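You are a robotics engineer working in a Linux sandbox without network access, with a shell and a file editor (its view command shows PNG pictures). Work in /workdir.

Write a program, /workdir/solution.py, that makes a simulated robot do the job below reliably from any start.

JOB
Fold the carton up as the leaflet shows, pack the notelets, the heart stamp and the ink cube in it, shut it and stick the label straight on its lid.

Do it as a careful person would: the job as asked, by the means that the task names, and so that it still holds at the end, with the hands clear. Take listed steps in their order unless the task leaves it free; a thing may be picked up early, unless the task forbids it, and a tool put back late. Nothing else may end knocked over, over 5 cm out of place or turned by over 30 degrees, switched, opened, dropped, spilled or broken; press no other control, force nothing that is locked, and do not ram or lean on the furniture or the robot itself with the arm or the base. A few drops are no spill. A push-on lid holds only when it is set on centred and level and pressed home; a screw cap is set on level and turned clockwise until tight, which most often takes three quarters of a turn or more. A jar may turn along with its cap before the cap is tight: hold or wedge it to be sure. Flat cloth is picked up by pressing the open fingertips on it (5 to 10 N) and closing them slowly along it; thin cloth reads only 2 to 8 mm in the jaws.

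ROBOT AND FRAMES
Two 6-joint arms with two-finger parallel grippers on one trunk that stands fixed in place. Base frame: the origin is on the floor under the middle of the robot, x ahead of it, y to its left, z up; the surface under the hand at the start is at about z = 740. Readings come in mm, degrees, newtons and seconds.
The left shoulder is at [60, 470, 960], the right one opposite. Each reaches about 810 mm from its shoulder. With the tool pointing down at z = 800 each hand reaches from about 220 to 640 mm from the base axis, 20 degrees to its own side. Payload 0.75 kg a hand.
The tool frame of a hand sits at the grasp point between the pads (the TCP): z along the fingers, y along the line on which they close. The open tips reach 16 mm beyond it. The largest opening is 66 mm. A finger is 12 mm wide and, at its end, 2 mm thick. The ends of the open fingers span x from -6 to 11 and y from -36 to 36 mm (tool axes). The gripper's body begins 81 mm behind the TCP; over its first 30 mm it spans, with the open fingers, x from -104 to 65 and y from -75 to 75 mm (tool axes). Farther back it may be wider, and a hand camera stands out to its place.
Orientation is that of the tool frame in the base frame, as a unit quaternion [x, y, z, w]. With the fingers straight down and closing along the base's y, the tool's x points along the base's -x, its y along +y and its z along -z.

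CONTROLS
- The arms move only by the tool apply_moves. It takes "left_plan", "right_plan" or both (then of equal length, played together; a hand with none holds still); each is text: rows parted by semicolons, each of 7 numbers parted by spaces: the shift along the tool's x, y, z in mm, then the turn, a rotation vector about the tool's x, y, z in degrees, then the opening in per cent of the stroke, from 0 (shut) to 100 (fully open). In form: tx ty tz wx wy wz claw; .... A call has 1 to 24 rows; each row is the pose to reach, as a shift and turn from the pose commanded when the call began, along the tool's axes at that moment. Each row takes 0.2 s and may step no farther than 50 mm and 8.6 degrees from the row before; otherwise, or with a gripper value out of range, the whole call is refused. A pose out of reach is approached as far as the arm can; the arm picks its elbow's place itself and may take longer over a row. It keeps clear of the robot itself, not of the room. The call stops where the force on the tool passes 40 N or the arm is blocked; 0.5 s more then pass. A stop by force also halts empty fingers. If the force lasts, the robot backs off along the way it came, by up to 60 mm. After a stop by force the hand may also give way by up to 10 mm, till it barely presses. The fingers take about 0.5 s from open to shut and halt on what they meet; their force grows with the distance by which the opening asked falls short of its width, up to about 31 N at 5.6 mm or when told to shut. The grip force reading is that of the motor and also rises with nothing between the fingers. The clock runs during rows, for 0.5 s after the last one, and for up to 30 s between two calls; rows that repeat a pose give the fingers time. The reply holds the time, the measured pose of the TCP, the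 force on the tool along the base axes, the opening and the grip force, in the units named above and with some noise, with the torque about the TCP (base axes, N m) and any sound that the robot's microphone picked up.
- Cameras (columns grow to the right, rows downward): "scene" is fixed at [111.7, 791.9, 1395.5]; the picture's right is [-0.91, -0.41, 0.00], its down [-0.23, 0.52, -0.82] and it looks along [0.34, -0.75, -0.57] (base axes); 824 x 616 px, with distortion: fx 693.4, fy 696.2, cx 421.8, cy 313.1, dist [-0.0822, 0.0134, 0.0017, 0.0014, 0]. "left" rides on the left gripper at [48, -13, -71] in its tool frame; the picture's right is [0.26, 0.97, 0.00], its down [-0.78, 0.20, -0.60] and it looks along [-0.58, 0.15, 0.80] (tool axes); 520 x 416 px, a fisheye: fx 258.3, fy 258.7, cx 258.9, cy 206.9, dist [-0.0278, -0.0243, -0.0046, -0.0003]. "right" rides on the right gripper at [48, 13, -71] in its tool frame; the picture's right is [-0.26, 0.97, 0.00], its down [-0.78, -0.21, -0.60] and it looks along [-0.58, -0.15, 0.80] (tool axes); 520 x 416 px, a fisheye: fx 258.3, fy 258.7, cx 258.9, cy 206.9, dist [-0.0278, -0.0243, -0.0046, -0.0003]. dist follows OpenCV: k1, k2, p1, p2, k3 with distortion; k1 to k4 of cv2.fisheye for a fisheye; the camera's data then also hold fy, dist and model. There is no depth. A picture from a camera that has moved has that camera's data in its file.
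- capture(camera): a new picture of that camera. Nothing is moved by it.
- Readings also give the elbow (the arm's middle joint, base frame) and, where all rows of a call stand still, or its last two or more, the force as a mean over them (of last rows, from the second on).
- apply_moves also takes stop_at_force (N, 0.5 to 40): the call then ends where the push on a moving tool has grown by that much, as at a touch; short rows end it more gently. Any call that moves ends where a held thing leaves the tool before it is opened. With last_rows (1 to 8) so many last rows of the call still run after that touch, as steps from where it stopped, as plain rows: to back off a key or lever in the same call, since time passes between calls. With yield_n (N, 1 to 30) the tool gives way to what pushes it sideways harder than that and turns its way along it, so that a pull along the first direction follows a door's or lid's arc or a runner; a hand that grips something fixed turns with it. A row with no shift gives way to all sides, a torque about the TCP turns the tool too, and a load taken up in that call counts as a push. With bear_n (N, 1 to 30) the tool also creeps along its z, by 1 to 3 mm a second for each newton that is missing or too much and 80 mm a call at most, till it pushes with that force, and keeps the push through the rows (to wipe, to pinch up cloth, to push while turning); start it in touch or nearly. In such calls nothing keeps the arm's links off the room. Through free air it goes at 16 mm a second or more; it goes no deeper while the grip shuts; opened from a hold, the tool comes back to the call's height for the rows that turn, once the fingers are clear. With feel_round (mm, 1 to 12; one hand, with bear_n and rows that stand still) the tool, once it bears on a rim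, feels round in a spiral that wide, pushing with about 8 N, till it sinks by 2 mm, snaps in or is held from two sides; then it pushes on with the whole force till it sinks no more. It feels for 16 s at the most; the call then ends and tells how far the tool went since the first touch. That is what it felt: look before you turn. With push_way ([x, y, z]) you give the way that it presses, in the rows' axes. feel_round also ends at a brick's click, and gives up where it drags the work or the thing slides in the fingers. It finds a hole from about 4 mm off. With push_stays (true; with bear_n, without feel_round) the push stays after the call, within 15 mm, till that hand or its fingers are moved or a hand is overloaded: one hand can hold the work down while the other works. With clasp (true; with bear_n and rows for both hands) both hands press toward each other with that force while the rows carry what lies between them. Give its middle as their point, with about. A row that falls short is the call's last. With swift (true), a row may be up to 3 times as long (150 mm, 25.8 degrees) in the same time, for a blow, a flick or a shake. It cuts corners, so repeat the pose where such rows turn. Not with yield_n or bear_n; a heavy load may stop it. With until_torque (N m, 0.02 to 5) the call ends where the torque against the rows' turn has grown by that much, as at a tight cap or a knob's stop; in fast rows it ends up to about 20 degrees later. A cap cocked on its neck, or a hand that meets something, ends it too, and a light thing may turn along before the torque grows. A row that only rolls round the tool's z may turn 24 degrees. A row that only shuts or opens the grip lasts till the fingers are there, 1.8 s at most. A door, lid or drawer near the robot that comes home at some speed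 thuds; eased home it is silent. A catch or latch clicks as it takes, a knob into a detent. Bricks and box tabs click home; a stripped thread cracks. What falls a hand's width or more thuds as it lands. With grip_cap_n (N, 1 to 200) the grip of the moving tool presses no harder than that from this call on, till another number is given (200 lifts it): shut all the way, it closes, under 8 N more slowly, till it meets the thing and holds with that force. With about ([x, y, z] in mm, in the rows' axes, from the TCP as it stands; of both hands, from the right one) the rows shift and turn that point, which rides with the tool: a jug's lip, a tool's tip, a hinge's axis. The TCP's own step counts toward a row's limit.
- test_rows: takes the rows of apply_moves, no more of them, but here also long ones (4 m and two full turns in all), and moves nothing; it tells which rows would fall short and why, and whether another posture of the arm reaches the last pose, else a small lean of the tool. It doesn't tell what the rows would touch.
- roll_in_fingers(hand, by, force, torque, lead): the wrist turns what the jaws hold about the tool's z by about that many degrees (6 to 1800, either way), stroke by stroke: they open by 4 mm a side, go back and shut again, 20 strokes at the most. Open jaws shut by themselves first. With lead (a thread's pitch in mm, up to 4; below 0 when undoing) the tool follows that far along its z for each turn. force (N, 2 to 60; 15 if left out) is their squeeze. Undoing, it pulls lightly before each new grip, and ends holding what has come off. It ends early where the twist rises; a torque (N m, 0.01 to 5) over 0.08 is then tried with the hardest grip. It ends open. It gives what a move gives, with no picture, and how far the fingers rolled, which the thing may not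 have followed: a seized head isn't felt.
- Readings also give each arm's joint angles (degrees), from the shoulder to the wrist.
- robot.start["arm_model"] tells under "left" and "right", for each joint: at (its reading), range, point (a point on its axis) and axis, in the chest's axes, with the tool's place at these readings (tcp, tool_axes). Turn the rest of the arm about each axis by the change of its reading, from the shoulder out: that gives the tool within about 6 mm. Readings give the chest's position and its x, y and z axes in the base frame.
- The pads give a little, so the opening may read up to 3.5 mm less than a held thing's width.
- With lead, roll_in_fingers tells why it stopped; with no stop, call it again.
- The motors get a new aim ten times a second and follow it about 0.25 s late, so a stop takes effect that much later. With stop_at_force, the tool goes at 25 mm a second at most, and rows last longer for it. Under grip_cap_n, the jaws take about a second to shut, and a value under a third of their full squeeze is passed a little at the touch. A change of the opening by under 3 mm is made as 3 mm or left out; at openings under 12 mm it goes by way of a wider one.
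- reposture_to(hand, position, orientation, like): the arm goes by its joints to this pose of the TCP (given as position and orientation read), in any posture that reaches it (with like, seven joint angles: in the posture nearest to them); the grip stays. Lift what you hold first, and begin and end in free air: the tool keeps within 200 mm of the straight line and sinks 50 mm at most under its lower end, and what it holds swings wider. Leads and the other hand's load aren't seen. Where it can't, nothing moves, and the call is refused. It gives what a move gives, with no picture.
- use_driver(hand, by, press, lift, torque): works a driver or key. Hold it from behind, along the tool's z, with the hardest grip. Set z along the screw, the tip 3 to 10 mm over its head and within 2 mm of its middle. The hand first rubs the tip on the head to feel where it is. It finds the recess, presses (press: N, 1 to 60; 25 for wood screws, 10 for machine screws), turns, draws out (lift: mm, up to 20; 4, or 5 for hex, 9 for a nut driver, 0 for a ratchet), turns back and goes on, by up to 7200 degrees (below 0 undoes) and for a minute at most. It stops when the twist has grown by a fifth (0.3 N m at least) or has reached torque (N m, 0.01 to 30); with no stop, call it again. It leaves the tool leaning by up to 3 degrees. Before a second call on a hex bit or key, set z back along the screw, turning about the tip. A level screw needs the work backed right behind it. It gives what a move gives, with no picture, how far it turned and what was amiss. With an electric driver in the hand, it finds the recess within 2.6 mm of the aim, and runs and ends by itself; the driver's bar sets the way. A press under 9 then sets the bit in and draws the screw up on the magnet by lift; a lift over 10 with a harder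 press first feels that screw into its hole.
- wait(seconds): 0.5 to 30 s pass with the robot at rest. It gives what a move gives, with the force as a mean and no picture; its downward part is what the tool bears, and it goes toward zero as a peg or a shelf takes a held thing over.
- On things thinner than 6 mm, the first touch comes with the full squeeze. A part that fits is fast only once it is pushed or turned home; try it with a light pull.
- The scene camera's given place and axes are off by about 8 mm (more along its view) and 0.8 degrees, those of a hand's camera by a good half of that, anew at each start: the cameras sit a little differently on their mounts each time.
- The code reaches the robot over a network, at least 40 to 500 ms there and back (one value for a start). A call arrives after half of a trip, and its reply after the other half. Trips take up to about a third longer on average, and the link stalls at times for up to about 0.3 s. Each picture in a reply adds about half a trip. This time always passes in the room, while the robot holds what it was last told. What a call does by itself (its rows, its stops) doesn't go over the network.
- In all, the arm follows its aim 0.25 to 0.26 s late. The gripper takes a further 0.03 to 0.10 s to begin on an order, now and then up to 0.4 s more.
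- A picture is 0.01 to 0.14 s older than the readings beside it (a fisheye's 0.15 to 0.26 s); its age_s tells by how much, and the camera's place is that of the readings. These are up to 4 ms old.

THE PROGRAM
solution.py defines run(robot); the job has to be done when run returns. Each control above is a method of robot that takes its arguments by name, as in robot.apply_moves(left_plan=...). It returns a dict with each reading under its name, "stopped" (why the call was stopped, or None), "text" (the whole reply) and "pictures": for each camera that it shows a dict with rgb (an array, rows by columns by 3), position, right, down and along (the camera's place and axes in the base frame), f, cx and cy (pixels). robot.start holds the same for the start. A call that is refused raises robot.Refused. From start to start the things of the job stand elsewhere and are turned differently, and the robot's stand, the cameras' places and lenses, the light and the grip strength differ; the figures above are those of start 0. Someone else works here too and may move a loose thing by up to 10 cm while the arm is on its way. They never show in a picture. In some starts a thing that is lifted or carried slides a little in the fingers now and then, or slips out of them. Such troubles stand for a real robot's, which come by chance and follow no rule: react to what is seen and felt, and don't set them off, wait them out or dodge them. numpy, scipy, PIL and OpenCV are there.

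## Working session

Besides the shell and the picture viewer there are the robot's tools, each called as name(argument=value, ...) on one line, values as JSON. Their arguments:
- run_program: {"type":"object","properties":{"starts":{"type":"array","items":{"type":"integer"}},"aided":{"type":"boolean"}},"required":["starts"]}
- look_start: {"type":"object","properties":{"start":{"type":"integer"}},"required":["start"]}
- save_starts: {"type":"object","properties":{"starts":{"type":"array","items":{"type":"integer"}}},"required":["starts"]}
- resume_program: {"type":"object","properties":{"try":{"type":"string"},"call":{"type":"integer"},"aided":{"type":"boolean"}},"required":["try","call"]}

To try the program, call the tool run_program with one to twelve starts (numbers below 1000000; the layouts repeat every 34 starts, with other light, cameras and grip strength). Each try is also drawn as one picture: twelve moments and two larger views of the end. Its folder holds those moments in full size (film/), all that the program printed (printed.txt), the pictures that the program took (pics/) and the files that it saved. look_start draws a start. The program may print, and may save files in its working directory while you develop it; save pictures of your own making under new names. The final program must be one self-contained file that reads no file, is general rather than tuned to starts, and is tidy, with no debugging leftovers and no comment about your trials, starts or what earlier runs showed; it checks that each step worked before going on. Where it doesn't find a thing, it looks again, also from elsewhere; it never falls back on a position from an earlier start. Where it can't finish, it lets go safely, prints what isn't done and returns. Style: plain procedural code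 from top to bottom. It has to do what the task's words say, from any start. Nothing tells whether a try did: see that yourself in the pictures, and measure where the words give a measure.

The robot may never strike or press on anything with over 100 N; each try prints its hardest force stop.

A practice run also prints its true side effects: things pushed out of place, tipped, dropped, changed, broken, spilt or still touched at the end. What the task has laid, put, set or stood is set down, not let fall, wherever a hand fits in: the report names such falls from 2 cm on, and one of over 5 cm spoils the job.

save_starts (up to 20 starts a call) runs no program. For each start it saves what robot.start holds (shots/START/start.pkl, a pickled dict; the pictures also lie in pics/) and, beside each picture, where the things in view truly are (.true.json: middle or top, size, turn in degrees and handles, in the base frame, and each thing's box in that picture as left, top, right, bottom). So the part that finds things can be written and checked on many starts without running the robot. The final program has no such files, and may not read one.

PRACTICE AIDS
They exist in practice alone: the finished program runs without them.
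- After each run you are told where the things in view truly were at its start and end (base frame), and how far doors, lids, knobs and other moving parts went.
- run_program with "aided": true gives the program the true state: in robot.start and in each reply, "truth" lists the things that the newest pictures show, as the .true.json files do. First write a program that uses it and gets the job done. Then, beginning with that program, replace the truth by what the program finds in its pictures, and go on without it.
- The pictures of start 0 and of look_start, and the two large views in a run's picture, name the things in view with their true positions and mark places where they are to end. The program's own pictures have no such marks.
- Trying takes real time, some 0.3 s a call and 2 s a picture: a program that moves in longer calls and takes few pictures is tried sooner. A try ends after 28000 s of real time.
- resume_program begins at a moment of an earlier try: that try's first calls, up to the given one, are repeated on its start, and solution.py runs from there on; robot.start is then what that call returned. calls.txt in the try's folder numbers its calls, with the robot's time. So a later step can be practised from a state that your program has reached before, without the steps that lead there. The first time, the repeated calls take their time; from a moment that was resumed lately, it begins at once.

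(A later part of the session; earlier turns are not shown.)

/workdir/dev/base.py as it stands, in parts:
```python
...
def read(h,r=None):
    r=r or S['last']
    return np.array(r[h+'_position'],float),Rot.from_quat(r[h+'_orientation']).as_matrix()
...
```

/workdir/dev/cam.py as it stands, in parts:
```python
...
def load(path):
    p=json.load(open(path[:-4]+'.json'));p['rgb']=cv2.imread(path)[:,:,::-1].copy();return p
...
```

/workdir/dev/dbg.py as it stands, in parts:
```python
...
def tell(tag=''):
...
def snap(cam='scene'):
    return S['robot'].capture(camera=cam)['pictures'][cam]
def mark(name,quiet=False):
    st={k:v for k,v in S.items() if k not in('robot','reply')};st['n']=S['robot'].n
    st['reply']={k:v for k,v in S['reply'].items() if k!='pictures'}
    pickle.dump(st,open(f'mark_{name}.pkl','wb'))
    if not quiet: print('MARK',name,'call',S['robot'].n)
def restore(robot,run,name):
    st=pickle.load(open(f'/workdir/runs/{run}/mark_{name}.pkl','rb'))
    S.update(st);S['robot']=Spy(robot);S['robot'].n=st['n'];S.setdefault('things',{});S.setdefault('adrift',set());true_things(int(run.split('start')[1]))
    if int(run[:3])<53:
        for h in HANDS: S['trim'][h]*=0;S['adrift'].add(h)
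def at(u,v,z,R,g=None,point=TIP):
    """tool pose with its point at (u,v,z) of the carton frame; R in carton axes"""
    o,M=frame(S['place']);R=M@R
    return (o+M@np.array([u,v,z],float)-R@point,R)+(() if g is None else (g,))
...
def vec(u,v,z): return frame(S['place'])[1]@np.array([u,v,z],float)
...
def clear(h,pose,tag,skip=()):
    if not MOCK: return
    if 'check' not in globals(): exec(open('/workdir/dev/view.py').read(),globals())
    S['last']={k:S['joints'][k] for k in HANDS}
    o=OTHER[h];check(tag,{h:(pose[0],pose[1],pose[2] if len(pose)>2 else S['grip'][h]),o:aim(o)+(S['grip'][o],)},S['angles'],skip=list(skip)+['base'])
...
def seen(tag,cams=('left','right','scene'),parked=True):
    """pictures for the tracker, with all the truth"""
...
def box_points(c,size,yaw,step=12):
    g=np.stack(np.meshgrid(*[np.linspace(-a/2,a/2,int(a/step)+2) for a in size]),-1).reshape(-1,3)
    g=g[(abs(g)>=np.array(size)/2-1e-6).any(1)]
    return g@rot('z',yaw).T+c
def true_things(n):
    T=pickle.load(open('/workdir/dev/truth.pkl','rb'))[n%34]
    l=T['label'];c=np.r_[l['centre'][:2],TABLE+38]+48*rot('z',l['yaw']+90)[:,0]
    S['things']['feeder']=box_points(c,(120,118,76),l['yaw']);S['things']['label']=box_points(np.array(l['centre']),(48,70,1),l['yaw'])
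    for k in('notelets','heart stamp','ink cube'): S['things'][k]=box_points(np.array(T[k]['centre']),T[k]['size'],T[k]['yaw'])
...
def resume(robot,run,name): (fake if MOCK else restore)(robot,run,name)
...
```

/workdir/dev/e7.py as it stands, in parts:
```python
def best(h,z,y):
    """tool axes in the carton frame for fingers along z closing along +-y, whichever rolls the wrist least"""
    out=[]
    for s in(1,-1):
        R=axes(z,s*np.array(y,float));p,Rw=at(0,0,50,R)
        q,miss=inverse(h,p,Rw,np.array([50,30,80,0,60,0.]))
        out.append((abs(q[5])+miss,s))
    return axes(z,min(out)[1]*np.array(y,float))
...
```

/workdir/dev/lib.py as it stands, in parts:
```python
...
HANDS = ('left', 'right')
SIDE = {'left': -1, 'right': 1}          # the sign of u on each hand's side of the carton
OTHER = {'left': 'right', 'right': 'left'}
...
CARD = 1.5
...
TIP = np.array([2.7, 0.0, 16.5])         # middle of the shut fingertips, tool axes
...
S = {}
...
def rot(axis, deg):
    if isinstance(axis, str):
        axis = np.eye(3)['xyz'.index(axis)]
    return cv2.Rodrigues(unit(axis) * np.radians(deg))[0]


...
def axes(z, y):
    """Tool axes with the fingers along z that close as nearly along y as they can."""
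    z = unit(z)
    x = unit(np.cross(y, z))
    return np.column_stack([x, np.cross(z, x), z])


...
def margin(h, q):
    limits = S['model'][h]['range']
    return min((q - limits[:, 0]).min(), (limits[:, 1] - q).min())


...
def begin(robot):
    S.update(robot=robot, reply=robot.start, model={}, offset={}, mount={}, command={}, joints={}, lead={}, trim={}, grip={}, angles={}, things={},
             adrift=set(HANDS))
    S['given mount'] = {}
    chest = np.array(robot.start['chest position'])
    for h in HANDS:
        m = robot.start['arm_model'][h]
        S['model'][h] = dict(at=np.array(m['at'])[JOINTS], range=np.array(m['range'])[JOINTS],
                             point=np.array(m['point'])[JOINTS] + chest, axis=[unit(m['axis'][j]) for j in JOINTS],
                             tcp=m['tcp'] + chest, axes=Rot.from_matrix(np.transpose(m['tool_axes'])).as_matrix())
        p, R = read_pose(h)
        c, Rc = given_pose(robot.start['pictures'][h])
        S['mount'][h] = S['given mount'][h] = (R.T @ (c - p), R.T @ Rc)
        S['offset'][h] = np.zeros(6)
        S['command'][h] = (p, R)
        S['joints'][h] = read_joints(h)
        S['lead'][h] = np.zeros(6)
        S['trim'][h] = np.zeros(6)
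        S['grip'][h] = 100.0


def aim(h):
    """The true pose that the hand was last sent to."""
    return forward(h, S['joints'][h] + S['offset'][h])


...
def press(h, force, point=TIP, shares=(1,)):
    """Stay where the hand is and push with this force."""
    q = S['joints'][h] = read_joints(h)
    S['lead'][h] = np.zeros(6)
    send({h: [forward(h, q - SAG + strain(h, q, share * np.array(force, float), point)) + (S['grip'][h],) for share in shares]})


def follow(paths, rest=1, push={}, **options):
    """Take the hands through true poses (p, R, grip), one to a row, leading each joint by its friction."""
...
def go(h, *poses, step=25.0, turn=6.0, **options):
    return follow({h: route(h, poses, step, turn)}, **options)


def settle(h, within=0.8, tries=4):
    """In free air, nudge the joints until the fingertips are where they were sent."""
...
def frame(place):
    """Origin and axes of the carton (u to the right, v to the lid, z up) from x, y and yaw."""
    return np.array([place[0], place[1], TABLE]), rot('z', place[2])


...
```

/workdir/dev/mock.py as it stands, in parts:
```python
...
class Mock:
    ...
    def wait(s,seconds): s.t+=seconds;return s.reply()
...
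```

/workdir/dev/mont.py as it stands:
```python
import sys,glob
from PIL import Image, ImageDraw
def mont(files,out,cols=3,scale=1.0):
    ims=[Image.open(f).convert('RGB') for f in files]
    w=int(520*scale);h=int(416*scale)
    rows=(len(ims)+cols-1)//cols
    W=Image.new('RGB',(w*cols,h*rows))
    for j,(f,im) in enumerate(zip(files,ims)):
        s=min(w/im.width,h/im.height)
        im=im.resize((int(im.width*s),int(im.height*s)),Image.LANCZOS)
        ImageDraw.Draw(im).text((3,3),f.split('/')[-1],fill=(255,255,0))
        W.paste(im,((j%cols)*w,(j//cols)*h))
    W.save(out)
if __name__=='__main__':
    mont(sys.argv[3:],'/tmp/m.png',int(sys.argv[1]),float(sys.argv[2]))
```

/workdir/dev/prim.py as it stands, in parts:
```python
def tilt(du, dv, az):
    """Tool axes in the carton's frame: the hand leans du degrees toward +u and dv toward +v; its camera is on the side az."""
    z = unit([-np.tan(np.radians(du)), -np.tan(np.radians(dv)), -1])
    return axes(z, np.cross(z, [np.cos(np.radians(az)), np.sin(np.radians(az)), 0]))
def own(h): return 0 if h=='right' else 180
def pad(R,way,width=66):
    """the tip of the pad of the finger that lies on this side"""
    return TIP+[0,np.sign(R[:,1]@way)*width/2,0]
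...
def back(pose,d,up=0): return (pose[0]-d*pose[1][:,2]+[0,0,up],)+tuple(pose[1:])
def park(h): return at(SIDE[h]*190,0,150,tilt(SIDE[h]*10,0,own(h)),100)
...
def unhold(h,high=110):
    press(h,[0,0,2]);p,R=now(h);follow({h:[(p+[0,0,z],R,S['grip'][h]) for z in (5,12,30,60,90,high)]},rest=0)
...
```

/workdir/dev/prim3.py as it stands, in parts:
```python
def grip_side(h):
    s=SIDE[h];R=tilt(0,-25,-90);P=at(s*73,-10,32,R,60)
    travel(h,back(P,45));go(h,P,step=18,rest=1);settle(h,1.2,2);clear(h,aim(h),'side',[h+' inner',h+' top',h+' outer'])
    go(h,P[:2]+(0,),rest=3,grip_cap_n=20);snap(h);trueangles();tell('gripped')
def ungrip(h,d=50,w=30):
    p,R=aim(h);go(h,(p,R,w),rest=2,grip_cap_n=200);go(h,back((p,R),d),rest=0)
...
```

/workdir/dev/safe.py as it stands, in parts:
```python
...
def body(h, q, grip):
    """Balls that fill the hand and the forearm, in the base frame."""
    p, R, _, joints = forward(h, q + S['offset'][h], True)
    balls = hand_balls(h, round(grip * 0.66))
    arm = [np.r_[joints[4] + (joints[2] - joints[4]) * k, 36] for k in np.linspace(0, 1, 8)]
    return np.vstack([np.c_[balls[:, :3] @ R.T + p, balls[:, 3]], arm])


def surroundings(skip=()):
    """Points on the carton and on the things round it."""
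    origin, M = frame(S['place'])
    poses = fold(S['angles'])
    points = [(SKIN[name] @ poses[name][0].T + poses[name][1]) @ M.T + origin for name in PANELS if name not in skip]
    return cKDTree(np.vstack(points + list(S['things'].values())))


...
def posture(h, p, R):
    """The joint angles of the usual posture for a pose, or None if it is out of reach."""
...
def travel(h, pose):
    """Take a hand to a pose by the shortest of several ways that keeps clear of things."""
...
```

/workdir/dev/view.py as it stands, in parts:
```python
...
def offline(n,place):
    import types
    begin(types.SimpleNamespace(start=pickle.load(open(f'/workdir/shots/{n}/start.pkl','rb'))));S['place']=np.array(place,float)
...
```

View /tmp/m.png

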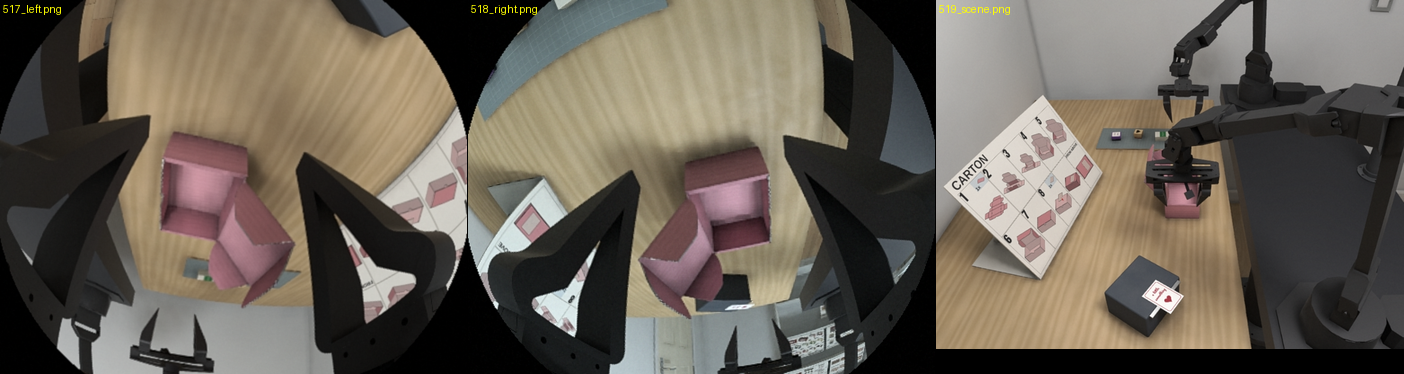

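```bash
cd /workdir/dev; cat > t2.py <<'E'
import sys,pickle,numpy as np
src=''.join(open(f).read() for f in 'lib.py geo.py safe.py dbg.py prim.py view.py'.split());exec(src)
T=pickle.load(open('truth.pkl','rb'))
offline(11,(338,0,-90))
for n in range(34):
    t=T[n];out='%2d'%n
    b=[v for k,v in t.items() if 'board' in k]
    out+=' board %s %.0f'%(np.array(b[0]['centre'][:2]).astype(int),b[0]['yaw']) if b else ' no board'
    for k in('notelets','heart stamp','ink cube'):
        c=np.array(t[k]['centre']);best=None
        for lean_ in range(0,50,3):
            for turn in ((0,180) if k=='notelets' else (0,90,180,270)):
              for sg in (1,-1):
                y=rot('z',t[k]['yaw']+turn)[:,0];R=rot(y,sg*lean_)@axes([0,0,-1],y)
                ok=True
                for z in (750,820):
                    p=np.r_[c[:2],z]-R@TIP;q=posture('right',p,R)
                    if q is None or q[2]<8: ok=False
                if ok and best is None: best=lean_
            if best is not None: break
        out+=' | %s %s %4.0f lean %s'%(k[:3],c[:2].astype(int),t[k]['yaw'],best)
    print(out)
print(S['model']['right']['range'],T[11]['notelets'],T[11]['label'])
E
python3 t2.py
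```

```text
 0 board [ 489 -269] 99 | not [ 573 -256]  103 lean 0 | hea [ 482 -260]   92 lean 0 | ink [ 406 -288]  105 lean 0
 1 no board | not [ 610 -423]   49 lean 0 | hea [ 553 -353]   38 lean 0 | ink [ 486 -307]   51 lean 0
 2 no board | not [ 473 -409]   94 lean 0 | hea [ 383 -399]   83 lean 0 | ink [ 303 -415]   96 lean 0
 3 no board | not [ 409 -346]  -75 lean 0 | hea [ 499 -338]  -86 lean 0 | ink [ 575 -308]  -73 lean 0
 4 board [ 502 -399] -70 | not [ 422 -428]  -66 lean 0 | hea [ 510 -407]  -77 lean 0 | ink [ 581 -366]  -64 lean 0
 5 board [ 373 -382] -101 | not [ 290 -366]  -97 lean 0 | hea [ 376 -393] -108 lean 0 | ink [ 458 -393]  -95 lean 0
 6 no board | not [ 439 -303]   73 lean 0 | hea [ 359 -261]   62 lean 0 | ink [ 279 -245]   75 lean 0
 7 board [ 419 -318] -66 | not [ 341 -352]  -62 lean 0 | hea [ 427 -325]  -73 lean 0 | ink [ 495 -279]  -60 lean 0
 8 board [ 354 -306] -12 | not [ 337 -389]   -8 lean 0 | hea [ 365 -303]  -19 lean 0 | ink [ 367 -222]   -6 lean 0
 9 board [ 427 -431] 175 | not [ 434 -346]  179 lean 0 | hea [ 416 -435]  168 lean 0 | ink [ 424 -516] -179 lean 0
10 no board | not [ 627 -428]   79 lean 0 | hea [ 543 -394]   68 lean 0 | ink [ 462 -387]   81 lean 0
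11 no board | not [ 407 -319]  -87 lean 0 | hea [ 497 -330]  -98 lean 0 | ink [ 577 -316]  -85 lean 0
12 no board | not [ 373 -398] -153 lean 0 | hea [ 399 -484] -164 lean 0 | ink [ 444 -552] -151 lean 0
13 board [ 312 -306] -173 | not [ 302 -222] -169 lean 0 | hea [ 303 -312] -180 lean 0 | ink [ 328 -389] -167 lean 0
14 no board | not [ 484 -408]  128 lean 0 | hea [ 404 -450]  117 lean 0 | ink [ 346 -507]  130 lean 0
15 no board | not [ 317 -225]  -92 lean 0 | hea [ 405 -245] -103 lean 0 | ink [ 486 -238]  -90 lean 0
16 board [ 385 -254] -94 | not [ 301 -247]  -90 lean 0 | hea [ 390 -264] -101 lean 0 | ink [ 471 -255]  -88 lean 0
17 board [ 407 -377] -85 | not [ 322 -383]  -81 lean 0 | hea [ 412 -386]  -92 lean 0 | ink [ 491 -365]  -79 lean 0
18 no board | not [ 564 -333]   11 lean 0 | hea [ 562 -243]    0 lean 0 | ink [ 537 -166]   13 lean 0
19 board [ 348 -378] 136 | not [ 408 -317]  140 lean 0 | hea [ 338 -374]  129 lean 0 | ink [ 292 -442]  142 lean 0
20 no board | not [ 500 -455]  116 lean 0 | hea [ 412 -479]  105 lean 0 | ink [ 344 -523]  118 lean 0
21 no board | not [ 422 -402]  -22 lean 0 | hea [ 470 -325]  -33 lean 0 | ink [ 492 -247]  -20 lean 0
22 board [ 355 -465] -124 | not [ 285 -417] -120 lean 0 | hea [ 353 -476] -131 lean 0 | ink [ 428 -509] -118 lean 0
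23 no board | not [ 369 -329] -101 lean 0 | hea [ 454 -362] -112 lean 0 | ink [ 535 -368]  -99 lean 0
24 board [ 492 -370] 169 | not [ 508 -286]  173 lean 0 | hea [ 481 -373]  162 lean 0 | ink [ 481 -454]  175 lean 0
25 board [ 461 -276] -80 | not [ 378 -291]  -76 lean 0 | hea [ 468 -285]  -87 lean 0 | ink [ 544 -256]  -74 lean 0
26 no board | not [ 562 -296]  -90 lean 0 | hea [ 651 -312] -101 lean 6 | ink [ 732 -303]  -88 lean 30
27 no board | not [ 455 -362]  137 lean 0 | hea [ 382 -417]  126 lean 0 | ink [ 335 -483]  139 lean 0
28 no board | not [ 430 -310]  -59 lean 0 | hea [ 514 -278]  -70 lean 0 | ink [ 579 -228]  -57 lean 0
29 board [ 553 -458] -88 | not [ 468 -461]  -84 lean 0 | hea [ 558 -468]  -95 lean 0 | ink [ 637 -450]  -82 lean 0
30 no board | not [ 563 -322]   78 lean 0 | hea [ 479 -287]   67 lean 0 | ink [ 398 -280]   80 lean 0
31 no board | not [ 319 -192]  -67 lean 0 | hea [ 408 -172]  -78 lean 0 | ink [ 478 -131]  -65 lean 0
32 no board | not [ 334 -409]  -51 lean 0 | hea [ 414 -365]  -62 lean 0 | ink [ 470 -307]  -49 lean 0
33 board [ 360 -396] 105 | not [ 442 -373]  109 lean 0 | hea [ 352 -387]   98 lean 0 | ink [ 279 -423]  111 lean 0
[[-175.  175.]
 [-104.   70.]
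 [   2.  178.]
 [-175.  175.]
 [-105.  126.]
 [-175.  175.]] {'name': 'notelets', 'centre': [407.0, -319.0, 755.0], 'size': [36.0, 56.0, 18.0], 'yaw': -87.0, 'tilt': 0, 'foot_top_z': [746.0, 764.0], 'box': [5, 79, 41, 133]} {'name': 'label', 'centre': [378.0, 384.0, 815.0], 'size': [48.0, 70.0, 0.0], 'yaw': -123.0, 'tilt': 0, 'foot_top_z': [815.0, 816.0], 'box': [419, 157, 461, 209]}
```

```bash
cd /workdir/dev; python3 - <<'E'
s=open('safe.py').read()
s=s.replace("""    return np.vstack([np.c_[balls[:, :3] @ R.T + p, balls[:, 3]], arm])""","""    load = [np.r_[p + R @ [0, 0, 6], S['load'][h]]] if S['load'][h] else []
    return np.vstack([np.c_[balls[:, :3] @ R.T + p, balls[:, 3]]] + arm + load)""")
open('safe.py','w').write(s)
s=open('lib.py').read()
s=s.replace("adrift=set(HANDS))","adrift=set(HANDS), load=dict.fromkeys(HANDS, 0))")
open('lib.py','w').write(s)
s=open('dbg.py').read()
s=s.replace("S.setdefault('adrift',set());true_things(int(run.split('start')[1]))","S.setdefault('adrift',set());S.setdefault('load',dict.fromkeys(HANDS,0));S['things'] or true_things(int(run.split('start')[1]))")
open('dbg.py','w').write(s)
s=open('prim3.py').read()
s=s.replace("go(h,P[:2]+(0,),rest=3,grip_cap_n=20);","go(h,P[:2]+(0,),rest=3,grip_cap_n=20);press(h,[0,0,-5]);")
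s+='''
SIZE={'notelets':(36,56,18),'heart stamp':(30,30,22),'ink cube':(34,34,19)}
PADS=TIP-[0,0,7]
def true_item(name):
    t=[x for x in S['robot'].truth if x['name']==name] or [pickle.load(open('/workdir/dev/truth.pkl','rb'))[11][name]]
    return np.array(t[0]['centre'][:2]+[t[0]['foot_top_z'][0]]),t[0]['yaw']
def pack(name,slot,h='right'):
    foot,yaw=true_item(name);size=SIZE[name];S['things'].pop(name,None);tree=surroundings(['base']);best=(-99,)
    for turn in range(0,360,90 if size[0]==size[1] else 180):
        for lean in range(0,36,5):
            for az in (90,-90):
                R=tilt(0,-lean,az);put=at(*slot,CARD+12,R,(size[0]+8)/.66,PADS);Rp=rot('z',yaw+turn)@R
                take=(foot+[0,0,12]-Rp@PADS,Rp,100)
                qs=[posture(h,*p[:2]) for p in (take,back(take,0,50),put,back(put,60))]
                if any(q is None for q in qs): continue
                score=min(spare(h,qs[0],100,tree),spare(h,qs[2],put[2],tree),9)+min(min(margin(h,q) for q in qs),15)/5-abs(qs[0]-qs[2]).max()/100
                if score>best[0]: best=(score,take,put,turn,lean,az)
    _,take,put=best[:3];print(name,best[0],best[3:],'room',spare(h,posture(h,*put[:2]),put[2],tree))
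    travel(h,back(take,0,45));snap(h);go(h,take,step=15,rest=1);settle(h,1.5,2)
    go(h,take[:2]+(0,),rest=4,grip_cap_n=16);tell('taken');S['load'][h]=30
    go(h,back(take,0,45)[:2],rest=0);travel(h,back(put,62)[:2]);settle(h,1,3);snap(h);tell('above');clear(h,put,'put')
    go(h,put[:2],step=12,rest=1);snap(h);tell('down')
    go(h,put,rest=2,grip_cap_n=200);S['load'][h]=0;go(h,back(put,65),step=15,rest=0);snap(h);tell('packed')
    o,M=frame(S['place']);f,y=true_item(name);print('   in box',M.T@(f-o),y-S['place'][2])
    S['things'][name]=box_points(o+M@[*slot,size[2]/2+CARD],size,S['place'][2],6)
def spare(h,q,grip,tree):
    b=body(h,q,grip);return (tree.query(b[:,:3])[0]-b[:,3]).min()
def way(a): return np.array([np.sin(np.radians(a)),-np.cos(np.radians(a))])
def fork(h,lid,a,lean,w,u=32,side=10):
    s=SIDE[h];ridge=np.array([46,50.75])-89.5*way(lid);tip=ridge+a*way(max(lid,lean))+.8*way(max(lid,lean)+90)
    R=rot('x',lean)@tilt(s*side,0,own(h))
    return at(s*u,tip[0],tip[1]+1,R,w/.66,pad(R,[0,1,0],w))
def vee(h,lid,tuck,a,b,**kw):
    d=a*way(lid)+.8*way(lid+90)-b*way(lid+tuck-180)-.8*way(lid+tuck-270)
    return fork(h,lid,a,np.degrees(np.arctan2(d[1],d[0])),np.linalg.norm(d),**kw)
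def sweep(make,marks,n=6):
    M=np.array(marks,float);return [make(*(a+t*(b-a))) for a,b in zip(M,M[1:]) for t in np.arange(1,n+1)/n]
def shut(h):
    o=OTHER[h];A=S['angles'];grip_side(o);l=A['lid']
    def st(tag,**a): A.update(a);clear(h,aim(h),tag,['lid']);snap(h);tell(tag)
    P=fork(h,l,16,2,66);P=(P[0]+vec(0,9,0),)+P[1:]
    travel(h,back(P,0,65));go(h,P,step=18,rest=0);st('behind')
    F=lambda *a:fork(h,*a);V=lambda *a:vee(h,*a)
    follow({h:sweep(F,[(l,16,2,66),(-12,16,0,66),(12,18,-4,66)],4)},rest=0);st('12',lid=12)
    ungrip(o,50,60);travel(o,park(o));snap(o);st('alone')
    follow({h:sweep(F,[(12,18,-4,66),(30,22,-8,66),(44,25,-12,66)],4)},rest=0);snap(o);st('44',lid=44)
    follow({h:[V(45,65,25,25)]*2+sweep(V,[(45,65,25,25),(49,90,27,25),(56,113,30,25)],4)},rest=1);snap(o);st('56',lid=56,tuck=113)
    follow({h:sweep(V,[(56,113,30,25),(66,113,34,25),(74,106,36,19)],4)},rest=1);snap(o);st('74',lid=74,tuck=106)
    follow({h:sweep(F,[(74,36,15,36),(75,36,15,50)],2)+sweep(F,[(75,36,15,50),(91,36,15,50)],5)},rest=2,push={h:([0,0,-6],TIP)});snap(o);st('90',lid=90,tuck=90)
    wait(3);unhold(h,40);wait(2);snap(o);st('free')
'''
open('prim3.py','w').write(s)
E
cat > e26.py <<'E'
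def run(robot):
    resume(robot,'053_start11','tuck');A=S['angles']
    pack('notelets',(-26,4));pack('ink cube',(26,20));pack('heart stamp',(26,-17));seen('packed');mark('packed')
    shut('left');seen('shut');mark('shut')
E
./b e26.py 11 60 | grep -v '^\['
```

```text
notelets 8.951038047339047 (0, 15, 90) room 6.787202378135378
put | R lim 14 plat 24 table 51 out 24 q59 -16 61 -105 | L lim 61 plat 138 table 195 out 0 q110 9 55 -56 | hands 81
   in box [326.7  78.5   6. ] 4.458840124268548
ink cube 9.315847265983876 (270, 10, 90) room 6.734500818686402
put | R lim 21 plat 50 table 52 out 75 q72 -11 55 -112 | L lim 61 plat 138 table 195 out 0 q110 9 55 -56 | hands 113
   in box [319.4 248.4   6. ] 6.458840124268548
heart stamp 11.343638659075827 (0, 0, 90) room 8.769887254985644
put | R lim 22 plat 47 table 55 out 73 q72 -0 59 -118 | L lim 61 plat 138 table 195 out 0 q110 9 55 -56 | hands 112
   in box [335.4 168.8   6. ] -6.541159875731452
MARK packed call 500
side | R lim 35 plat 48 table 69 out 116 q97 -35 44 93 | L lim 61 plat 138 table 195 out 0 q110 9 55 -57 | hands 174
behind | L lim 27 plat 198 table 138 out 0 q64 6 64 -46 | R lim 35 plat 48 table 69 out 96 q97 -35 44 93 right front ear:-0 right outer:-2 right top:-3 right inner:-1 | hands 47
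12 | L lim 38 plat 126 table 166 out 0 q78 10 64 -42 | R lim 35 plat 48 table 69 out 96 q97 -35 44 93 right front ear:-0 right outer:-2 right top:-3 right inner:-1 | hands 24
alone | L lim 38 plat 126 table 166 out 0 q78 10 64 -42 | R lim 60 plat 129 table 195 out 0 q109 9 55 -50 | hands 51
44 | L lim 36 plat 95 table 140 out 0 q80 17 66 -44 | R lim 60 plat 129 table 195 out 0 q109 9 55 -50 | hands 58
56 | L lim 42 plat 80 table 118 out 41 q96 -12 40 -22 tuck:2 | R lim 60 plat 129 table 195 out 0 q109 9 55 -50 | hands 83
74 | L lim 40 plat 60 table 98 out 50 q98 -14 37 -20 tuck:1 | R lim 60 plat 129 table 195 out 0 q109 9 55 -50 | hands 97
90 | L lim 39 plat 43 table 79 out 65 q99 -15 35 -18 | R lim 60 plat 129 table 195 out 0 q109 9 55 -50 | hands 111
free | L lim 43 plat 76 table 119 out 41 q98 -13 40 -20 | R lim 60 plat 129 table 195 out 0 q109 9 55 -50 | hands 87
MARK shut call 539
start 11 time 117 calls 81
```

resume_program(try="053_start11", call=458, aided=true)

```text
start 11: the program ran to its end; ended at 905 s after 87 calls; force stops 0; side effects: none; picture: runs/054_start11/film.png
truly, at the start (base frame, mm): carton middle [362.0, 33.0, 741.0], turned -90.0 degrees; notelets middle [407.0, -319.0, 755.0], turned -87.0 degrees; carton inside top [366.0, 33.0, 742.0], turned -90.0 degrees; heart stamp middle [497.0, -330.0, 757.0], turned -98.0 degrees; ink cube middle [577.0, -316.0, 755.0], turned -85.0 degrees; label middle [378.0, 384.0, 815.0], turned -123.0 degrees; carton left outer wall middle [362.0, 134.0, 741.0], turned to -0.0 degrees (shut 90.0, open 0.0); carton left front ear middle [292.0, 126.0, 741.0], turned to -0.0 degrees (shut 90.0, open 0.0); carton left wall top middle [362.0, 162.0, 741.0], turned to -0.0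 degrees (shut 90.0, open 0.0); carton front wall middle [291.0, 33.0, 741.0], turned to 0.0 degrees (shut 90.0, open 0.0); carton left inner wall middle [362.0, 188.0, 741.0], turned to -0.0 degrees (shut 90.0, open 0.0); carton left back ear middle [431.0, 126.0, 741.0], turned to 0.0 degrees (shut 90.0, open 0.0); carton back wall middle [433.0, 33.0, 741.0], turned to -0.0 degrees (shut 90.0, open 0.0); carton right front ear middle [292.0, -60.0, 741.0], turned to -0.0 degrees (shut 90.0, open 0.0); carton left lid wing middle [504.0, 119.0, 741.0], turned to 0.0 degrees (shut 90.0, open 0.0); carton right outer wall middle [362.0, -68.0, 741.0], turned to -0.0 degrees (shut 90.0, open 0.0)
truly, at the end (base frame, mm): carton middle [299.0, 76.0, 741.0], turned -84.0 degrees; notelets middle [300.0, 105.0, 751.0], turned -82.0 degrees; carton inside top [303.0, 77.0, 742.0], turned -84.0 degrees; heart stamp middle [281.0, 47.0, 753.0], turned -82.0 degrees; ink cube middle [314.0, 51.0, 751.0], turned 8.0 degrees; label middle [378.0, 384.0, 815.0], turned -123.0 degrees; carton left lid wing middle [323.0, 154.0, 838.0], turned to 67.2 degrees (shut 90.0, open 0.0); carton tuck flap middle [332.0, 80.0, 892.0], turned to 62.4 degrees (shut 90.0, open 0.0); carton left wall top middle [291.0, 149.0, 791.0], turned to 94.8 degrees (shut 90.0, open 0.0); carton lid middle [348.0, 81.0, 836.0], turned to -2.3 degrees (shut 90.0, open 0.0); carton left outer wall middle [291.0, 152.0, 766.0], turned to 89.5 degrees (shut 90.0, open 0.0); carton left inner wall middle [292.0, 147.0, 766.0], turned to 84.3 degrees (shut 90.0, open 0.0); carton back wall middle [345.0, 81.0, 766.0], turned to 89.2 degrees (shut 90.0, open 0.0); carton right lid wing middle [338.0,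 10.0, 838.0], turned to 81.9 degrees (shut 90.0, open 0.0); carton front wall middle [253.0, 71.0, 766.0], turned to 89.6 degrees (shut 90.0, open 0.0); label feeder middle [418.0, 358.0, 777.0], turned -123.0 degrees
truly, parts that move: carton left outer wall turns from 90 (shut) to 0 (open) degrees: -0 at the start, -0 to 89.6 on the way, 89.5 at the end; carton left front ear turns from 90 (shut) to 0 (open) degrees: -0 at the start, -0 to 89.4 on the way, 89.4 at the end; carton left wall top turns from 90 (shut) to 0 (open) degrees: -0 at the start, -0 to 96.4 on the way, 94.8 at the end; carton front wall turns from 90 (shut) to 0 (open) degrees: 0 at the start, 0 to 89.6 on the way, 89.6 at the end; carton left inner wall turns from 90 (shut) to 0 (open) degrees: -0 at the start, -0 to 84.5 on the way, 84.3 at the end; carton left back ear turns from 90 (shut) to 0 (open) degrees: 0 at the start, 0 to 89.4 on the way, 89.4 at the end; carton back wall turns from 90 (shut) to 0 (open) degrees: -0 at the start, -0 to 90.6 on the way, 89.2 at the end; carton right front ear turns from 90 (shut) to 0 (open) degrees: -0 at the start, -0 to 89.4 on the way, 89.4 at the end
notelets 8.951038047339047 (0, 15, 90) room 6.787202378135378
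[462] taken | B=90 Lfe=89 Lin=84 Lwing=84 Lout=90 Ltop=95 lid=-36 tuck=62 | [337  11 741] -91 t0 | R[326.5  81.9  11.2] e[-0.1  1.6 -0. ] w35
[467] above | F=90 Lbe=89 Rin=92 Rtop=87 | [337  11 741] -91 t0 | R[-26.6 -10.   66.9] e[-0.6  0.3  0.3] w35
[469] down | Rbe=89 Rfe=89 | [337  11 741] -91 t0 | R[-27.5   4.4   6. ] e[-1.5 -1.4 -0.8] w35
[472] packed |  | [335  14 741] -92 t0 | R[-24.6 -11.   65.7] e[ 1.4  0.  -3.8] w44
   in box [-29.3  -2.5   2. ] 0.4588401242685478
ink cube 9.315847265983876 (270, 10, 90) room 6.734500818686402
[477] taken | Rwing=83 | [335  14 741] -92 t0 | R[321.8 248.3   8.4] e[ 1.2 -0.2 -2.7] w33
[481] above | Rout=89 | [335  14 741] -92 t0 | R[25.7 10.1 67.7] e[-0.3 -0.4  0.1] w33
[483] down |  | [335  14 741] -92 t0 | R[25.1 20.7  7.4] e[-0.9 -0.5  0.8] w33
[486] packed |  | [335  11 741] -92 t0 | R[29.1  9.6 66.4] e[ 3.1 -0.4 -4.2] w42
   in box [26.1 22.9  2. ] 90.45884012426855
heart stamp 11.343638659075827 (0, 0, 90) room 8.769887254985644
[491] taken |  | [335  11 741] -92 t0 | R[335.2 167.7   9.8] e[-0.2 -1.1 -1.2] w29
[495] above |  | [335  11 741] -92 t0 | R[ 25.9 -17.3  68.5] e[-0.1 -0.3 -0. ] w29
[497] down |  | [335  11 741] -92 t0 | R[ 26.  -17.4   6.7] e[-0.  -0.4  0.2] w29
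[500] packed |  | [335  11 741] -92 t0 | R[ 24.9 -16.6  69.6] e[-1.1  0.4 -1.9] w38
   in box [ 25.1 -18.2   2. ] -0.5411598757314522
[506] packed |  | [335  11 741] -92 t0 |
MARK packed call 506
[511] gripped |  | [336  13 741] -92 t0 | R[ 72.7 -11.   32.2] e[-0.3  0.  -0.1] w6
[514] behind |  | [336  13 741] -92 t0 | R[ 72.8 -11.2  32.2] e[-0.2 -0.1 -0.1] w6
[516] 12 | lid=10 | [336  13 741] -92 t0 | R[ 72.8 -11.3  32.2] e[-0.2 -0.2 -0.1] w6
[521] alone | lid=7 | [332  13 741] -90 t0 |
[524] 44 | lid=1 | [304   6 741] -73 t0 |
[527] 56 | Lwing=66 lid=-2 | [287  -5 741] -71 t0 | L[-31.7 -17.   82. ] e[0.3 1.4 0.4] w31
[530] 74 | Lwing=50 lid=3 tuck=79 | [287  -5 741] -71 t0 | L[-31.9 -24.2  62.7] e[ 0.1 -1.2  0.4] w37
[533] 90 | B=87 Lwing=67 lid=22 tuck=88 | [288  -7 746] -71 t6 | L[-34.1 -32.9  46.5] e[-2.1 -1.2  1.4] w50
[539] free | B=89 lid=5 tuck=63 | [288  -7 741] -72 t0 | L[-34.3 -33.5  86. ] e[-1.7 -0.6 -0.9] w51
[545] shut | lid=-2 | [299  76 741] -84 t0 |
MARK shut call 545
```

```bash
cd /workdir/dev; python3 - <<'E'
s=open('prim3.py').read()
a=s.index("    follow({h:sweep(F,[(l,16,2,66)");b=s.index("    follow({h:sweep(F,[(74,36,15,36)")
s=s[:a]+'''    follow({h:sweep(F,[(l,16,2,66),(-12,16,0,66),(16,12,-12,66),(16,12,-31,66)],4)},rest=0);st('16',lid=16)
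    follow({h:[F(16,12,-31,36)]*2+sweep(V,[(16,60,12,29),(18,100,13,28)],5)},rest=0);st('vee',lid=18,tuck=100)
    ungrip(o,50,60);travel(o,park(o));snap(o);st('alone')
    follow({h:sweep(V,[(18,100,13,28),(36,105,20,27)],4)},rest=0);snap(o);st('36',lid=36,tuck=105)
    follow({h:sweep(V,[(36,105,20,27),(56,120,31,25)],5)},rest=0);snap(o);st('56',lid=56,tuck=120)
    follow({h:sweep(V,[(56,120,31,25),(66,120,35,24),(74,108,37,19)],4)},rest=1);snap(o);st('74',lid=74,tuck=106)
'''+s[b:]
s=s.replace("u=32,side=10","u=15,side=12")
s=s.replace("wait(3);unhold(h,40);wait(2);snap(o);st('free')","wait(3);unhold(h,60);wait(2);snap(o);st('free')")
open('prim3.py','w').write(s)
E
cat > e27.py <<'E'
def run(robot):
    resume(robot,'054_start11','packed');A=S['angles']
    shut('left');seen('shut');mark('shut')
E
./b e27.py 11 60 | grep -v '^\[' | sed 's/right front ear.*inner:-.//'
```

```text
side | R lim 35 plat 45 table 69 out 116 q96 -34 44 94 | L lim 61 plat 138 table 195 out 0 q110 9 55 -57 | hands 174
behind | L lim 28 plat 189 table 150 out 0 q64 7 64 -46 | R lim 35 plat 45 table 69 out 96 q96 -34 44 94  | hands 41
16 | L lim 22 plat 140 table 158 out 0 q51 30 94 -44 | R lim 35 plat 45 table 69 out 96 q96 -34 44 94 tuck:5  | hands 17
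vee | L lim 37 plat 149 table 168 out 0 q78 8 60 -41 tuck:2 | R lim 35 plat 45 table 69 out 96 q96 -34 44 94  | hands 21
alone | L lim 37 plat 149 table 168 out 0 q78 8 60 -41 tuck:2 | R lim 61 plat 125 table 195 out 0 q110 8 54 -49 | hands 39
36 | L lim 41 plat 116 table 146 out 0 q88 -1 48 -33 tuck:2 | R lim 61 plat 125 table 195 out 0 q110 8 54 -49 | hands 51
56 | L lim 41 plat 77 table 116 out 24 q94 -13 38 -22 tuck:1 | R lim 61 plat 125 table 195 out 0 q110 8 54 -49 | hands 75
74 | L lim 39 plat 60 table 97 out 39 q95 -12 36 -22 tuck:1 | R lim 61 plat 125 table 195 out 0 q110 8 54 -49 | hands 87
90 | L lim 37 plat 41 table 78 out 49 q97 -13 34 -19 | R lim 61 plat 125 table 195 out 0 q110 8 54 -49 | hands 103
free | L lim 44 plat 85 table 138 out 0 q95 -11 42 -22 | R lim 61 plat 125 table 195 out 0 q110 8 54 -49 | hands 70
MARK shut call 547
start 11 time 55 calls 41
```

resume_program(try="054_start11", call=506, aided=true)

```text
start 11: the program ran to its end; ended at 906 s after 41 calls; force stops 0; side effects: none; picture: runs/055_start11/film.png
truly, at the start (base frame, mm): carton middle [362.0, 33.0, 741.0], turned -90.0 degrees; notelets middle [407.0, -319.0, 755.0], turned -87.0 degrees; carton inside top [366.0, 33.0, 742.0], turned -90.0 degrees; heart stamp middle [497.0, -330.0, 757.0], turned -98.0 degrees; ink cube middle [577.0, -316.0, 755.0], turned -85.0 degrees; label middle [378.0, 384.0, 815.0], turned -123.0 degrees; carton left outer wall middle [362.0, 134.0, 741.0], turned to -0.0 degrees (shut 90.0, open 0.0); carton left front ear middle [292.0, 126.0, 741.0], turned to -0.0 degrees (shut 90.0, open 0.0); carton left wall top middle [362.0, 162.0, 741.0], turned to -0.0 degrees (shut 90.0, open 0.0); carton front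 wall middle [291.0, 33.0, 741.0], turned to 0.0 degrees (shut 90.0, open 0.0); carton left inner wall middle [362.0, 188.0, 741.0], turned to -0.0 degrees (shut 90.0, open 0.0); carton left back ear middle [431.0, 126.0, 741.0], turned to 0.0 degrees (shut 90.0, open 0.0); carton back wall middle [433.0, 33.0, 741.0], turned to -0.0 degrees (shut 90.0, open 0.0); carton right front ear middle [292.0, -60.0, 741.0], turned to -0.0 degrees (shut 90.0, open 0.0); carton left lid wing middle [504.0, 119.0, 741.0], turned to 0.0 degrees (shut 90.0, open 0.0); carton right outer wall middle [362.0, -68.0, 741.0], turned to -0.0 degrees (shut 90.0, open 0.0)
truly, at the end (base frame, mm): carton middle [351.0, 15.0, 741.0], turned -92.0 degrees; label middle [378.0, 384.0, 815.0], turned -123.0 degrees; carton left lid wing middle [350.0, 83.0, 802.0], turned to 87.7 degrees (shut 90.0, open 0.0); carton left wall top middle [354.0, 89.0, 791.0], turned to 94.8 degrees (shut 90.0, open 0.0); carton right lid wing middle [345.0, -53.0, 802.0], turned to 87.7 degrees (shut 90.0, open 0.0); carton right wall top middle [348.0, -59.0, 791.0], turned to 87.0 degrees (shut 90.0, open 0.0); carton left outer wall middle [354.0, 91.0, 766.0], turned to 89.5 degrees (shut 90.0, open 0.0); carton right outer wall middle [348.0, -61.0, 766.0], turned to 89.5 degrees (shut 90.0, open 0.0); carton tuck flap middle [301.0, 17.0, 835.0], turned to 53.3 degrees (shut 90.0, open 0.0); carton lid middle [359.0, 15.0, 817.0], turned to 54.0 degrees (shut 90.0, open 0.0); label feeder middle [418.0, 358.0, 777.0], turned -123.0 degrees; carton front wall middle [305.0, 17.0, 766.0], turned to 90.9 degrees (shut 90.0, open 0.0); gift box parts board middle [492.0, -320.0, 743.0], turned -91.0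 degrees; gift box leaflet middle [728.0, 76.0, 873.0], turned -101.0 degrees
truly, parts that move: carton left outer wall turns from 90 (shut) to 0 (open) degrees: -0 at the start, -0 to 89.5 on the way, 89.5 at the end; carton left front ear turns from 90 (shut) to 0 (open) degrees: -0 at the start, -0 to 89.4 on the way, 89.4 at the end; carton left wall top turns from 90 (shut) to 0 (open) degrees: -0 at the start, -0 to 94.9 on the way, 94.8 at the end; carton front wall turns from 90 (shut) to 0 (open) degrees: 0 at the start, 0 to 91.6 on the way, 90.9 at the end; carton left inner wall turns from 90 (shut) to 0 (open) degrees: -0 at the start, -0 to 84.4 on the way, 84.4 at the end; carton left back ear turns from 90 (shut) to 0 (open) degrees: 0 at the start, 0 to 0 on the way, 0 at the end; carton back wall turns from 90 (shut) to 0 (open) degrees: -0 at the start, -0 to 91.6 on the way, 91.6 at the end; carton right front ear turns from 90 (shut) to 0 (open) degrees: -0 at the start, -0 to 89.4 on the way, 89.4 at the end
[511] gripped | B=90 F=90 Lin=84 Ltop=95 lid=-36 Rfe=89 Rin=93 Rwing=82 Rout=90 Rtop=88 | [336  13 741] -92 t0 | R[72.6 -9.8 32.9] e[-0.1  0.  -0.1] w6
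[514] behind | Lwing=84 tuck=62 | [336  12 741] -92 t0 | R[ 73.1 -10.2  32.9] e[ 0.4 -0.3 -0.1] w6
[516] 16 | lid=13 | [335  12 741] -92 t0 | R[ 73.1 -10.4  32.8] e[ 0.4 -0.5 -0.1] w6
[518] vee | lid=18 tuck=98 | [335  12 741] -92 t0 | R[ 73.2 -10.3  32.8] e[ 0.5 -0.5 -0.1] w6
[523] alone | Lout=90 lid=22 tuck=74 | [345  11 741] -88 t0 |
[526] 36 | Lwing=87 lid=41 Rwing=87 tuck=82 | [348  12 741] -90 t0 |
[529] 56 | Lfe=89 lid=60 | [352  12 741] -91 t0 | L[-13.8 -18.   81.8] e[ 1.2 -1.6  0.8] w30
[532] 74 | lid=74 tuck=62 | [354  12 741] -91 t0 | L[-14.  -22.3  63.9] e[ 1.  -0.1  1.7] w36
[535] 90 | F=92 lid=87 tuck=43 | [351  16 741] -93 t0 | L[-19.  -30.7  45.7] e[-4.   1.   0.5] w50
[541] free | lid=54 tuck=53 | [351  15 741] -92 t0 |
[547] shut |  | [351  15 741] -92 t0 |
MARK shut call 547
```

```bash
cd /workdir/dev; python3 - <<'E'
s=open('prim3.py').read()
a=s.index("    follow({h:[F(16,12,-31,36)]*2");b=s.index("    wait(3);unhold(h,60)")
s=s[:a]+'''    follow({h:[F(16,12,-31,36)]*2+sweep(V,[(16,60,12,29),(17,95,20,27),(18,126,28,27)],4)},rest=1);st('vee',lid=18,tuck=126)
    ungrip(o,50,60);travel(o,park(o));snap(o);st('alone')
    follow({h:sweep(V,[(18,126,28,27),(42,126,28,27)],5)},rest=0);snap(o);st('42',lid=42)
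    follow({h:sweep(V,[(42,126,28,27),(60,124,29,26)],4)},rest=0);snap(o);st('60',lid=60,tuck=124)
    follow({h:sweep(V,[(60,124,29,26),(67,118,31,25),(73,108,34,21)],3)},rest=0);snap(o);st('73',lid=73,tuck=108)
    follow({h:sweep(F,[(73,34,20,34),(76,35,18,50)],3)+sweep(F,[(76,35,18,50),(91,35,15,50)],5)},rest=2,push={h:([0,0,-6],TIP)});snap(o);st('90',lid=90,tuck=90)
'''+s[b:]
open('prim3.py','w').write(s)
E
./b e27.py 11 60 | grep -v '^\[' | sed 's/right front ear.*inner:-.//'
```

```text
side | R lim 35 plat 45 table 69 out 116 q96 -34 44 94 | L lim 61 plat 138 table 195 out 0 q110 9 55 -57 | hands 174
behind | L lim 28 plat 189 table 150 out 0 q64 7 64 -46 | R lim 35 plat 45 table 69 out 96 q96 -34 44 94  | hands 41
16 | L lim 22 plat 140 table 158 out 0 q51 30 94 -44 | R lim 35 plat 45 table 69 out 96 q96 -34 44 94 tuck:5  | hands 17
vee | L lim 30 plat 156 table 152 out 0 q68 17 71 -46 tuck:1 | R lim 35 plat 45 table 69 out 96 q96 -34 44 94  | hands 30
alone | L lim 30 plat 156 table 152 out 0 q68 17 71 -46 tuck:1 | R lim 61 plat 125 table 195 out 0 q110 8 54 -49 | hands 52
42 | L lim 41 plat 99 table 133 out 0 q91 -7 43 -28 tuck:1 | R lim 61 plat 125 table 195 out 0 q110 8 54 -49 | hands 60
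60 | L lim 41 plat 49 table 105 out 30 q100 -34 33 -1 tuck:1 | R lim 61 plat 125 table 195 out 0 q110 8 54 -49 | hands 97
73 | L lim 40 plat 50 table 95 out 39 q98 -21 34 -13 tuck:1 | R lim 61 plat 125 table 195 out 0 q110 8 54 -49 | hands 95
90 | L lim 38 plat 40 table 78 out 49 q97 -13 33 -19 | R lim 61 plat 125 table 195 out 0 q110 8 54 -49 | hands 103
free | L lim 44 plat 84 table 138 out 0 q95 -11 42 -22 | R lim 61 plat 125 table 195 out 0 q110 8 54 -49 | hands 70
MARK shut call 547
start 11 time 55 calls 41
```

resume_program(try="054_start11", call=506, aided=true)

```text
start 11: the program ran to its end; ended at 907 s after 41 calls; force stops 0; side effects: none; picture: runs/056_start11/film.png
truly, at the start (base frame, mm): carton middle [362.0, 33.0, 741.0], turned -90.0 degrees; notelets middle [407.0, -319.0, 755.0], turned -87.0 degrees; carton inside top [366.0, 33.0, 742.0], turned -90.0 degrees; heart stamp middle [497.0, -330.0, 757.0], turned -98.0 degrees; ink cube middle [577.0, -316.0, 755.0], turned -85.0 degrees; label middle [378.0, 384.0, 815.0], turned -123.0 degrees; carton left outer wall middle [362.0, 134.0, 741.0], turned to -0.0 degrees (shut 90.0, open 0.0); carton left front ear middle [292.0, 126.0, 741.0], turned to -0.0 degrees (shut 90.0, open 0.0); carton left wall top middle [362.0, 162.0, 741.0], turned to -0.0 degrees (shut 90.0, open 0.0); carton front wall middle [291.0, 33.0, 741.0], turned to 0.0 degrees (shut 90.0, open 0.0); carton left inner wall middle [362.0, 188.0, 741.0], turned to -0.0 degrees (shut 90.0, open 0.0); carton left back ear middle [431.0, 126.0, 741.0], turned to 0.0 degrees (shut 90.0, open 0.0); carton back wall middle [433.0, 33.0, 741.0], turned to -0.0 degrees (shut 90.0, open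 0.0); carton right front ear middle [292.0, -60.0, 741.0], turned to -0.0 degrees (shut 90.0, open 0.0); carton left lid wing middle [504.0, 119.0, 741.0], turned to 0.0 degrees (shut 90.0, open 0.0); carton right outer wall middle [362.0, -68.0, 741.0], turned to -0.0 degrees (shut 90.0, open 0.0)
truly, at the end (base frame, mm): label middle [378.0, 384.0, 815.0], turned -123.0 degrees; carton left wall top middle [339.0, 88.0, 791.0], turned to 94.8 degrees (shut 90.0, open 0.0); carton right wall top middle [337.0, -60.0, 791.0], turned to 86.9 degrees (shut 90.0, open 0.0); carton left outer wall middle [339.0, 90.0, 766.0], turned to 89.5 degrees (shut 90.0, open 0.0); carton left lid wing middle [339.0, 82.0, 771.0], turned to 88.8 degrees (shut 90.0, open 0.0); carton left inner wall middle [339.0, 85.0, 766.0], turned to 84.4 degrees (shut 90.0, open 0.0); carton right outer wall middle [337.0, -62.0, 766.0], turned to 89.5 degrees (shut 90.0, open 0.0); carton right lid wing middle [337.0, -54.0, 771.0], turned to 88.8 degrees (shut 90.0, open 0.0); carton right inner wall middle [337.0, -57.0, 767.0], turned to 92.2 degrees (shut 90.0, open 0.0); label feeder middle [418.0, 358.0, 777.0], turned -123.0 degrees; carton lid middle [338.0, 14.0, 789.0], turned to 91.5 degrees (shut 90.0, open 0.0); carton front wall middle [292.0, 15.0, 766.0], turned to 89.4 degrees (shut 90.0, open 0.0); gift box parts board middle [492.0, -320.0, 743.0], turned -91.0 degrees; gift box leaflet middle [728.0, 76.0, 873.0], turned -101.0 degrees
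truly, parts that move: carton left outer wall turns from 90 (shut) to 0 (open) degrees: -0 at the start, -0 to 89.5 on the way, 89.5 at the end; carton left front ear turns from 90 (shut) to 0 (open) degrees: -0 at the start, -0 to 89.4 on the way, 89.4 at the end; carton left wall top turns from 90 (shut) to 0 (open) degrees: -0 at the start, -0 to 94.8 on the way, 94.8 at the end; carton front wall turns from 90 (shut) to 0 (open) degrees: 0 at the start, 0 to 89.6 on the way, 89.4 at the end; carton left inner wall turns from 90 (shut) to 0 (open) degrees: -0 at the start, -0 to 84.4 on the way, 84.4 at the end; carton left back ear turns from 90 (shut) to 0 (open) degrees: 0 at the start, 0 to 89.4 on the way, 89.4 at the end; carton back wall turns from 90 (shut) to 0 (open) degrees: -0 at the start, -0 to 91.4 on the way, 91.1 at the end; carton right front ear turns from 90 (shut) to 0 (open) degrees: -0 at the start, -0 to 89.4 on the way, 89.4 at the end
[511] gripped | B=90 F=90 Lin=84 Ltop=95 lid=-36 Rfe=89 Rin=93 Rwing=82 Rout=90 Rtop=88 | [336  13 741] -91 t0 | R[ 72.8 -10.8  32.5] e[-0.6  0.3 -0.1] w6
[514] behind | Lwing=84 tuck=62 | [336  13 741] -91 t0 | R[ 73.  -10.9  32.5] e[-0.4  0.2 -0.1] w6
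[516] 16 | lid=13 | [335  13 741] -91 t0 | R[ 73.1 -11.   32.5] e[-0.3  0.  -0.1] w6
[518] vee | lid=18 tuck=125 | [335  13 741] -91 t0 | R[ 73.2 -11.1  32.5] e[-0.2 -0.1 -0.1] w6
[523] alone | Lout=90 | [335  13 741] -91 t0 |
[526] 42 | Lfe=89 Lwing=86 lid=39 Rwing=87 tuck=128 | [336  12 741] -91 t0 | L[-13.2  -6.6  95.3] e[1.8 0.8 0.3] w26
[529] 60 | lid=55 tuck=126 | [336  12 741] -91 t0 | L[-13.4 -18.7  79.4] e[ 1.6 -0.4  2.8] w26
[532] 73 | lid=70 tuck=103 | [340  12 741] -92 t0 | L[-13.6 -24.5  64.7] e[ 1.4 -1.   1.9] w36
[535] 90 | Lwing=89 lid=92 Rwing=89 tuck=88 | [338  15 741] -91 t0 | L[-18.1 -33.3  41.9] e[-3.1 -0.6 -3.2] w50
[541] free |  | [338  14 741] -91 t0 |
[547] shut |  | [338  14 741] -91 t0 |
MARK shut call 547
```

```bash
cd /workdir; python3 dev/mont.py 3 0.9 $(ls runs/056_start11/pics/*.png | tail -3) $(ls runs/056_start11/pics/*right.png | tail -6 | head -3); tail -3 runs/056_start11/calls.txt | cut -c1-200
```

```text
545 906.3 s capture
546 906.6 s capture
547 906.8 s capture
```

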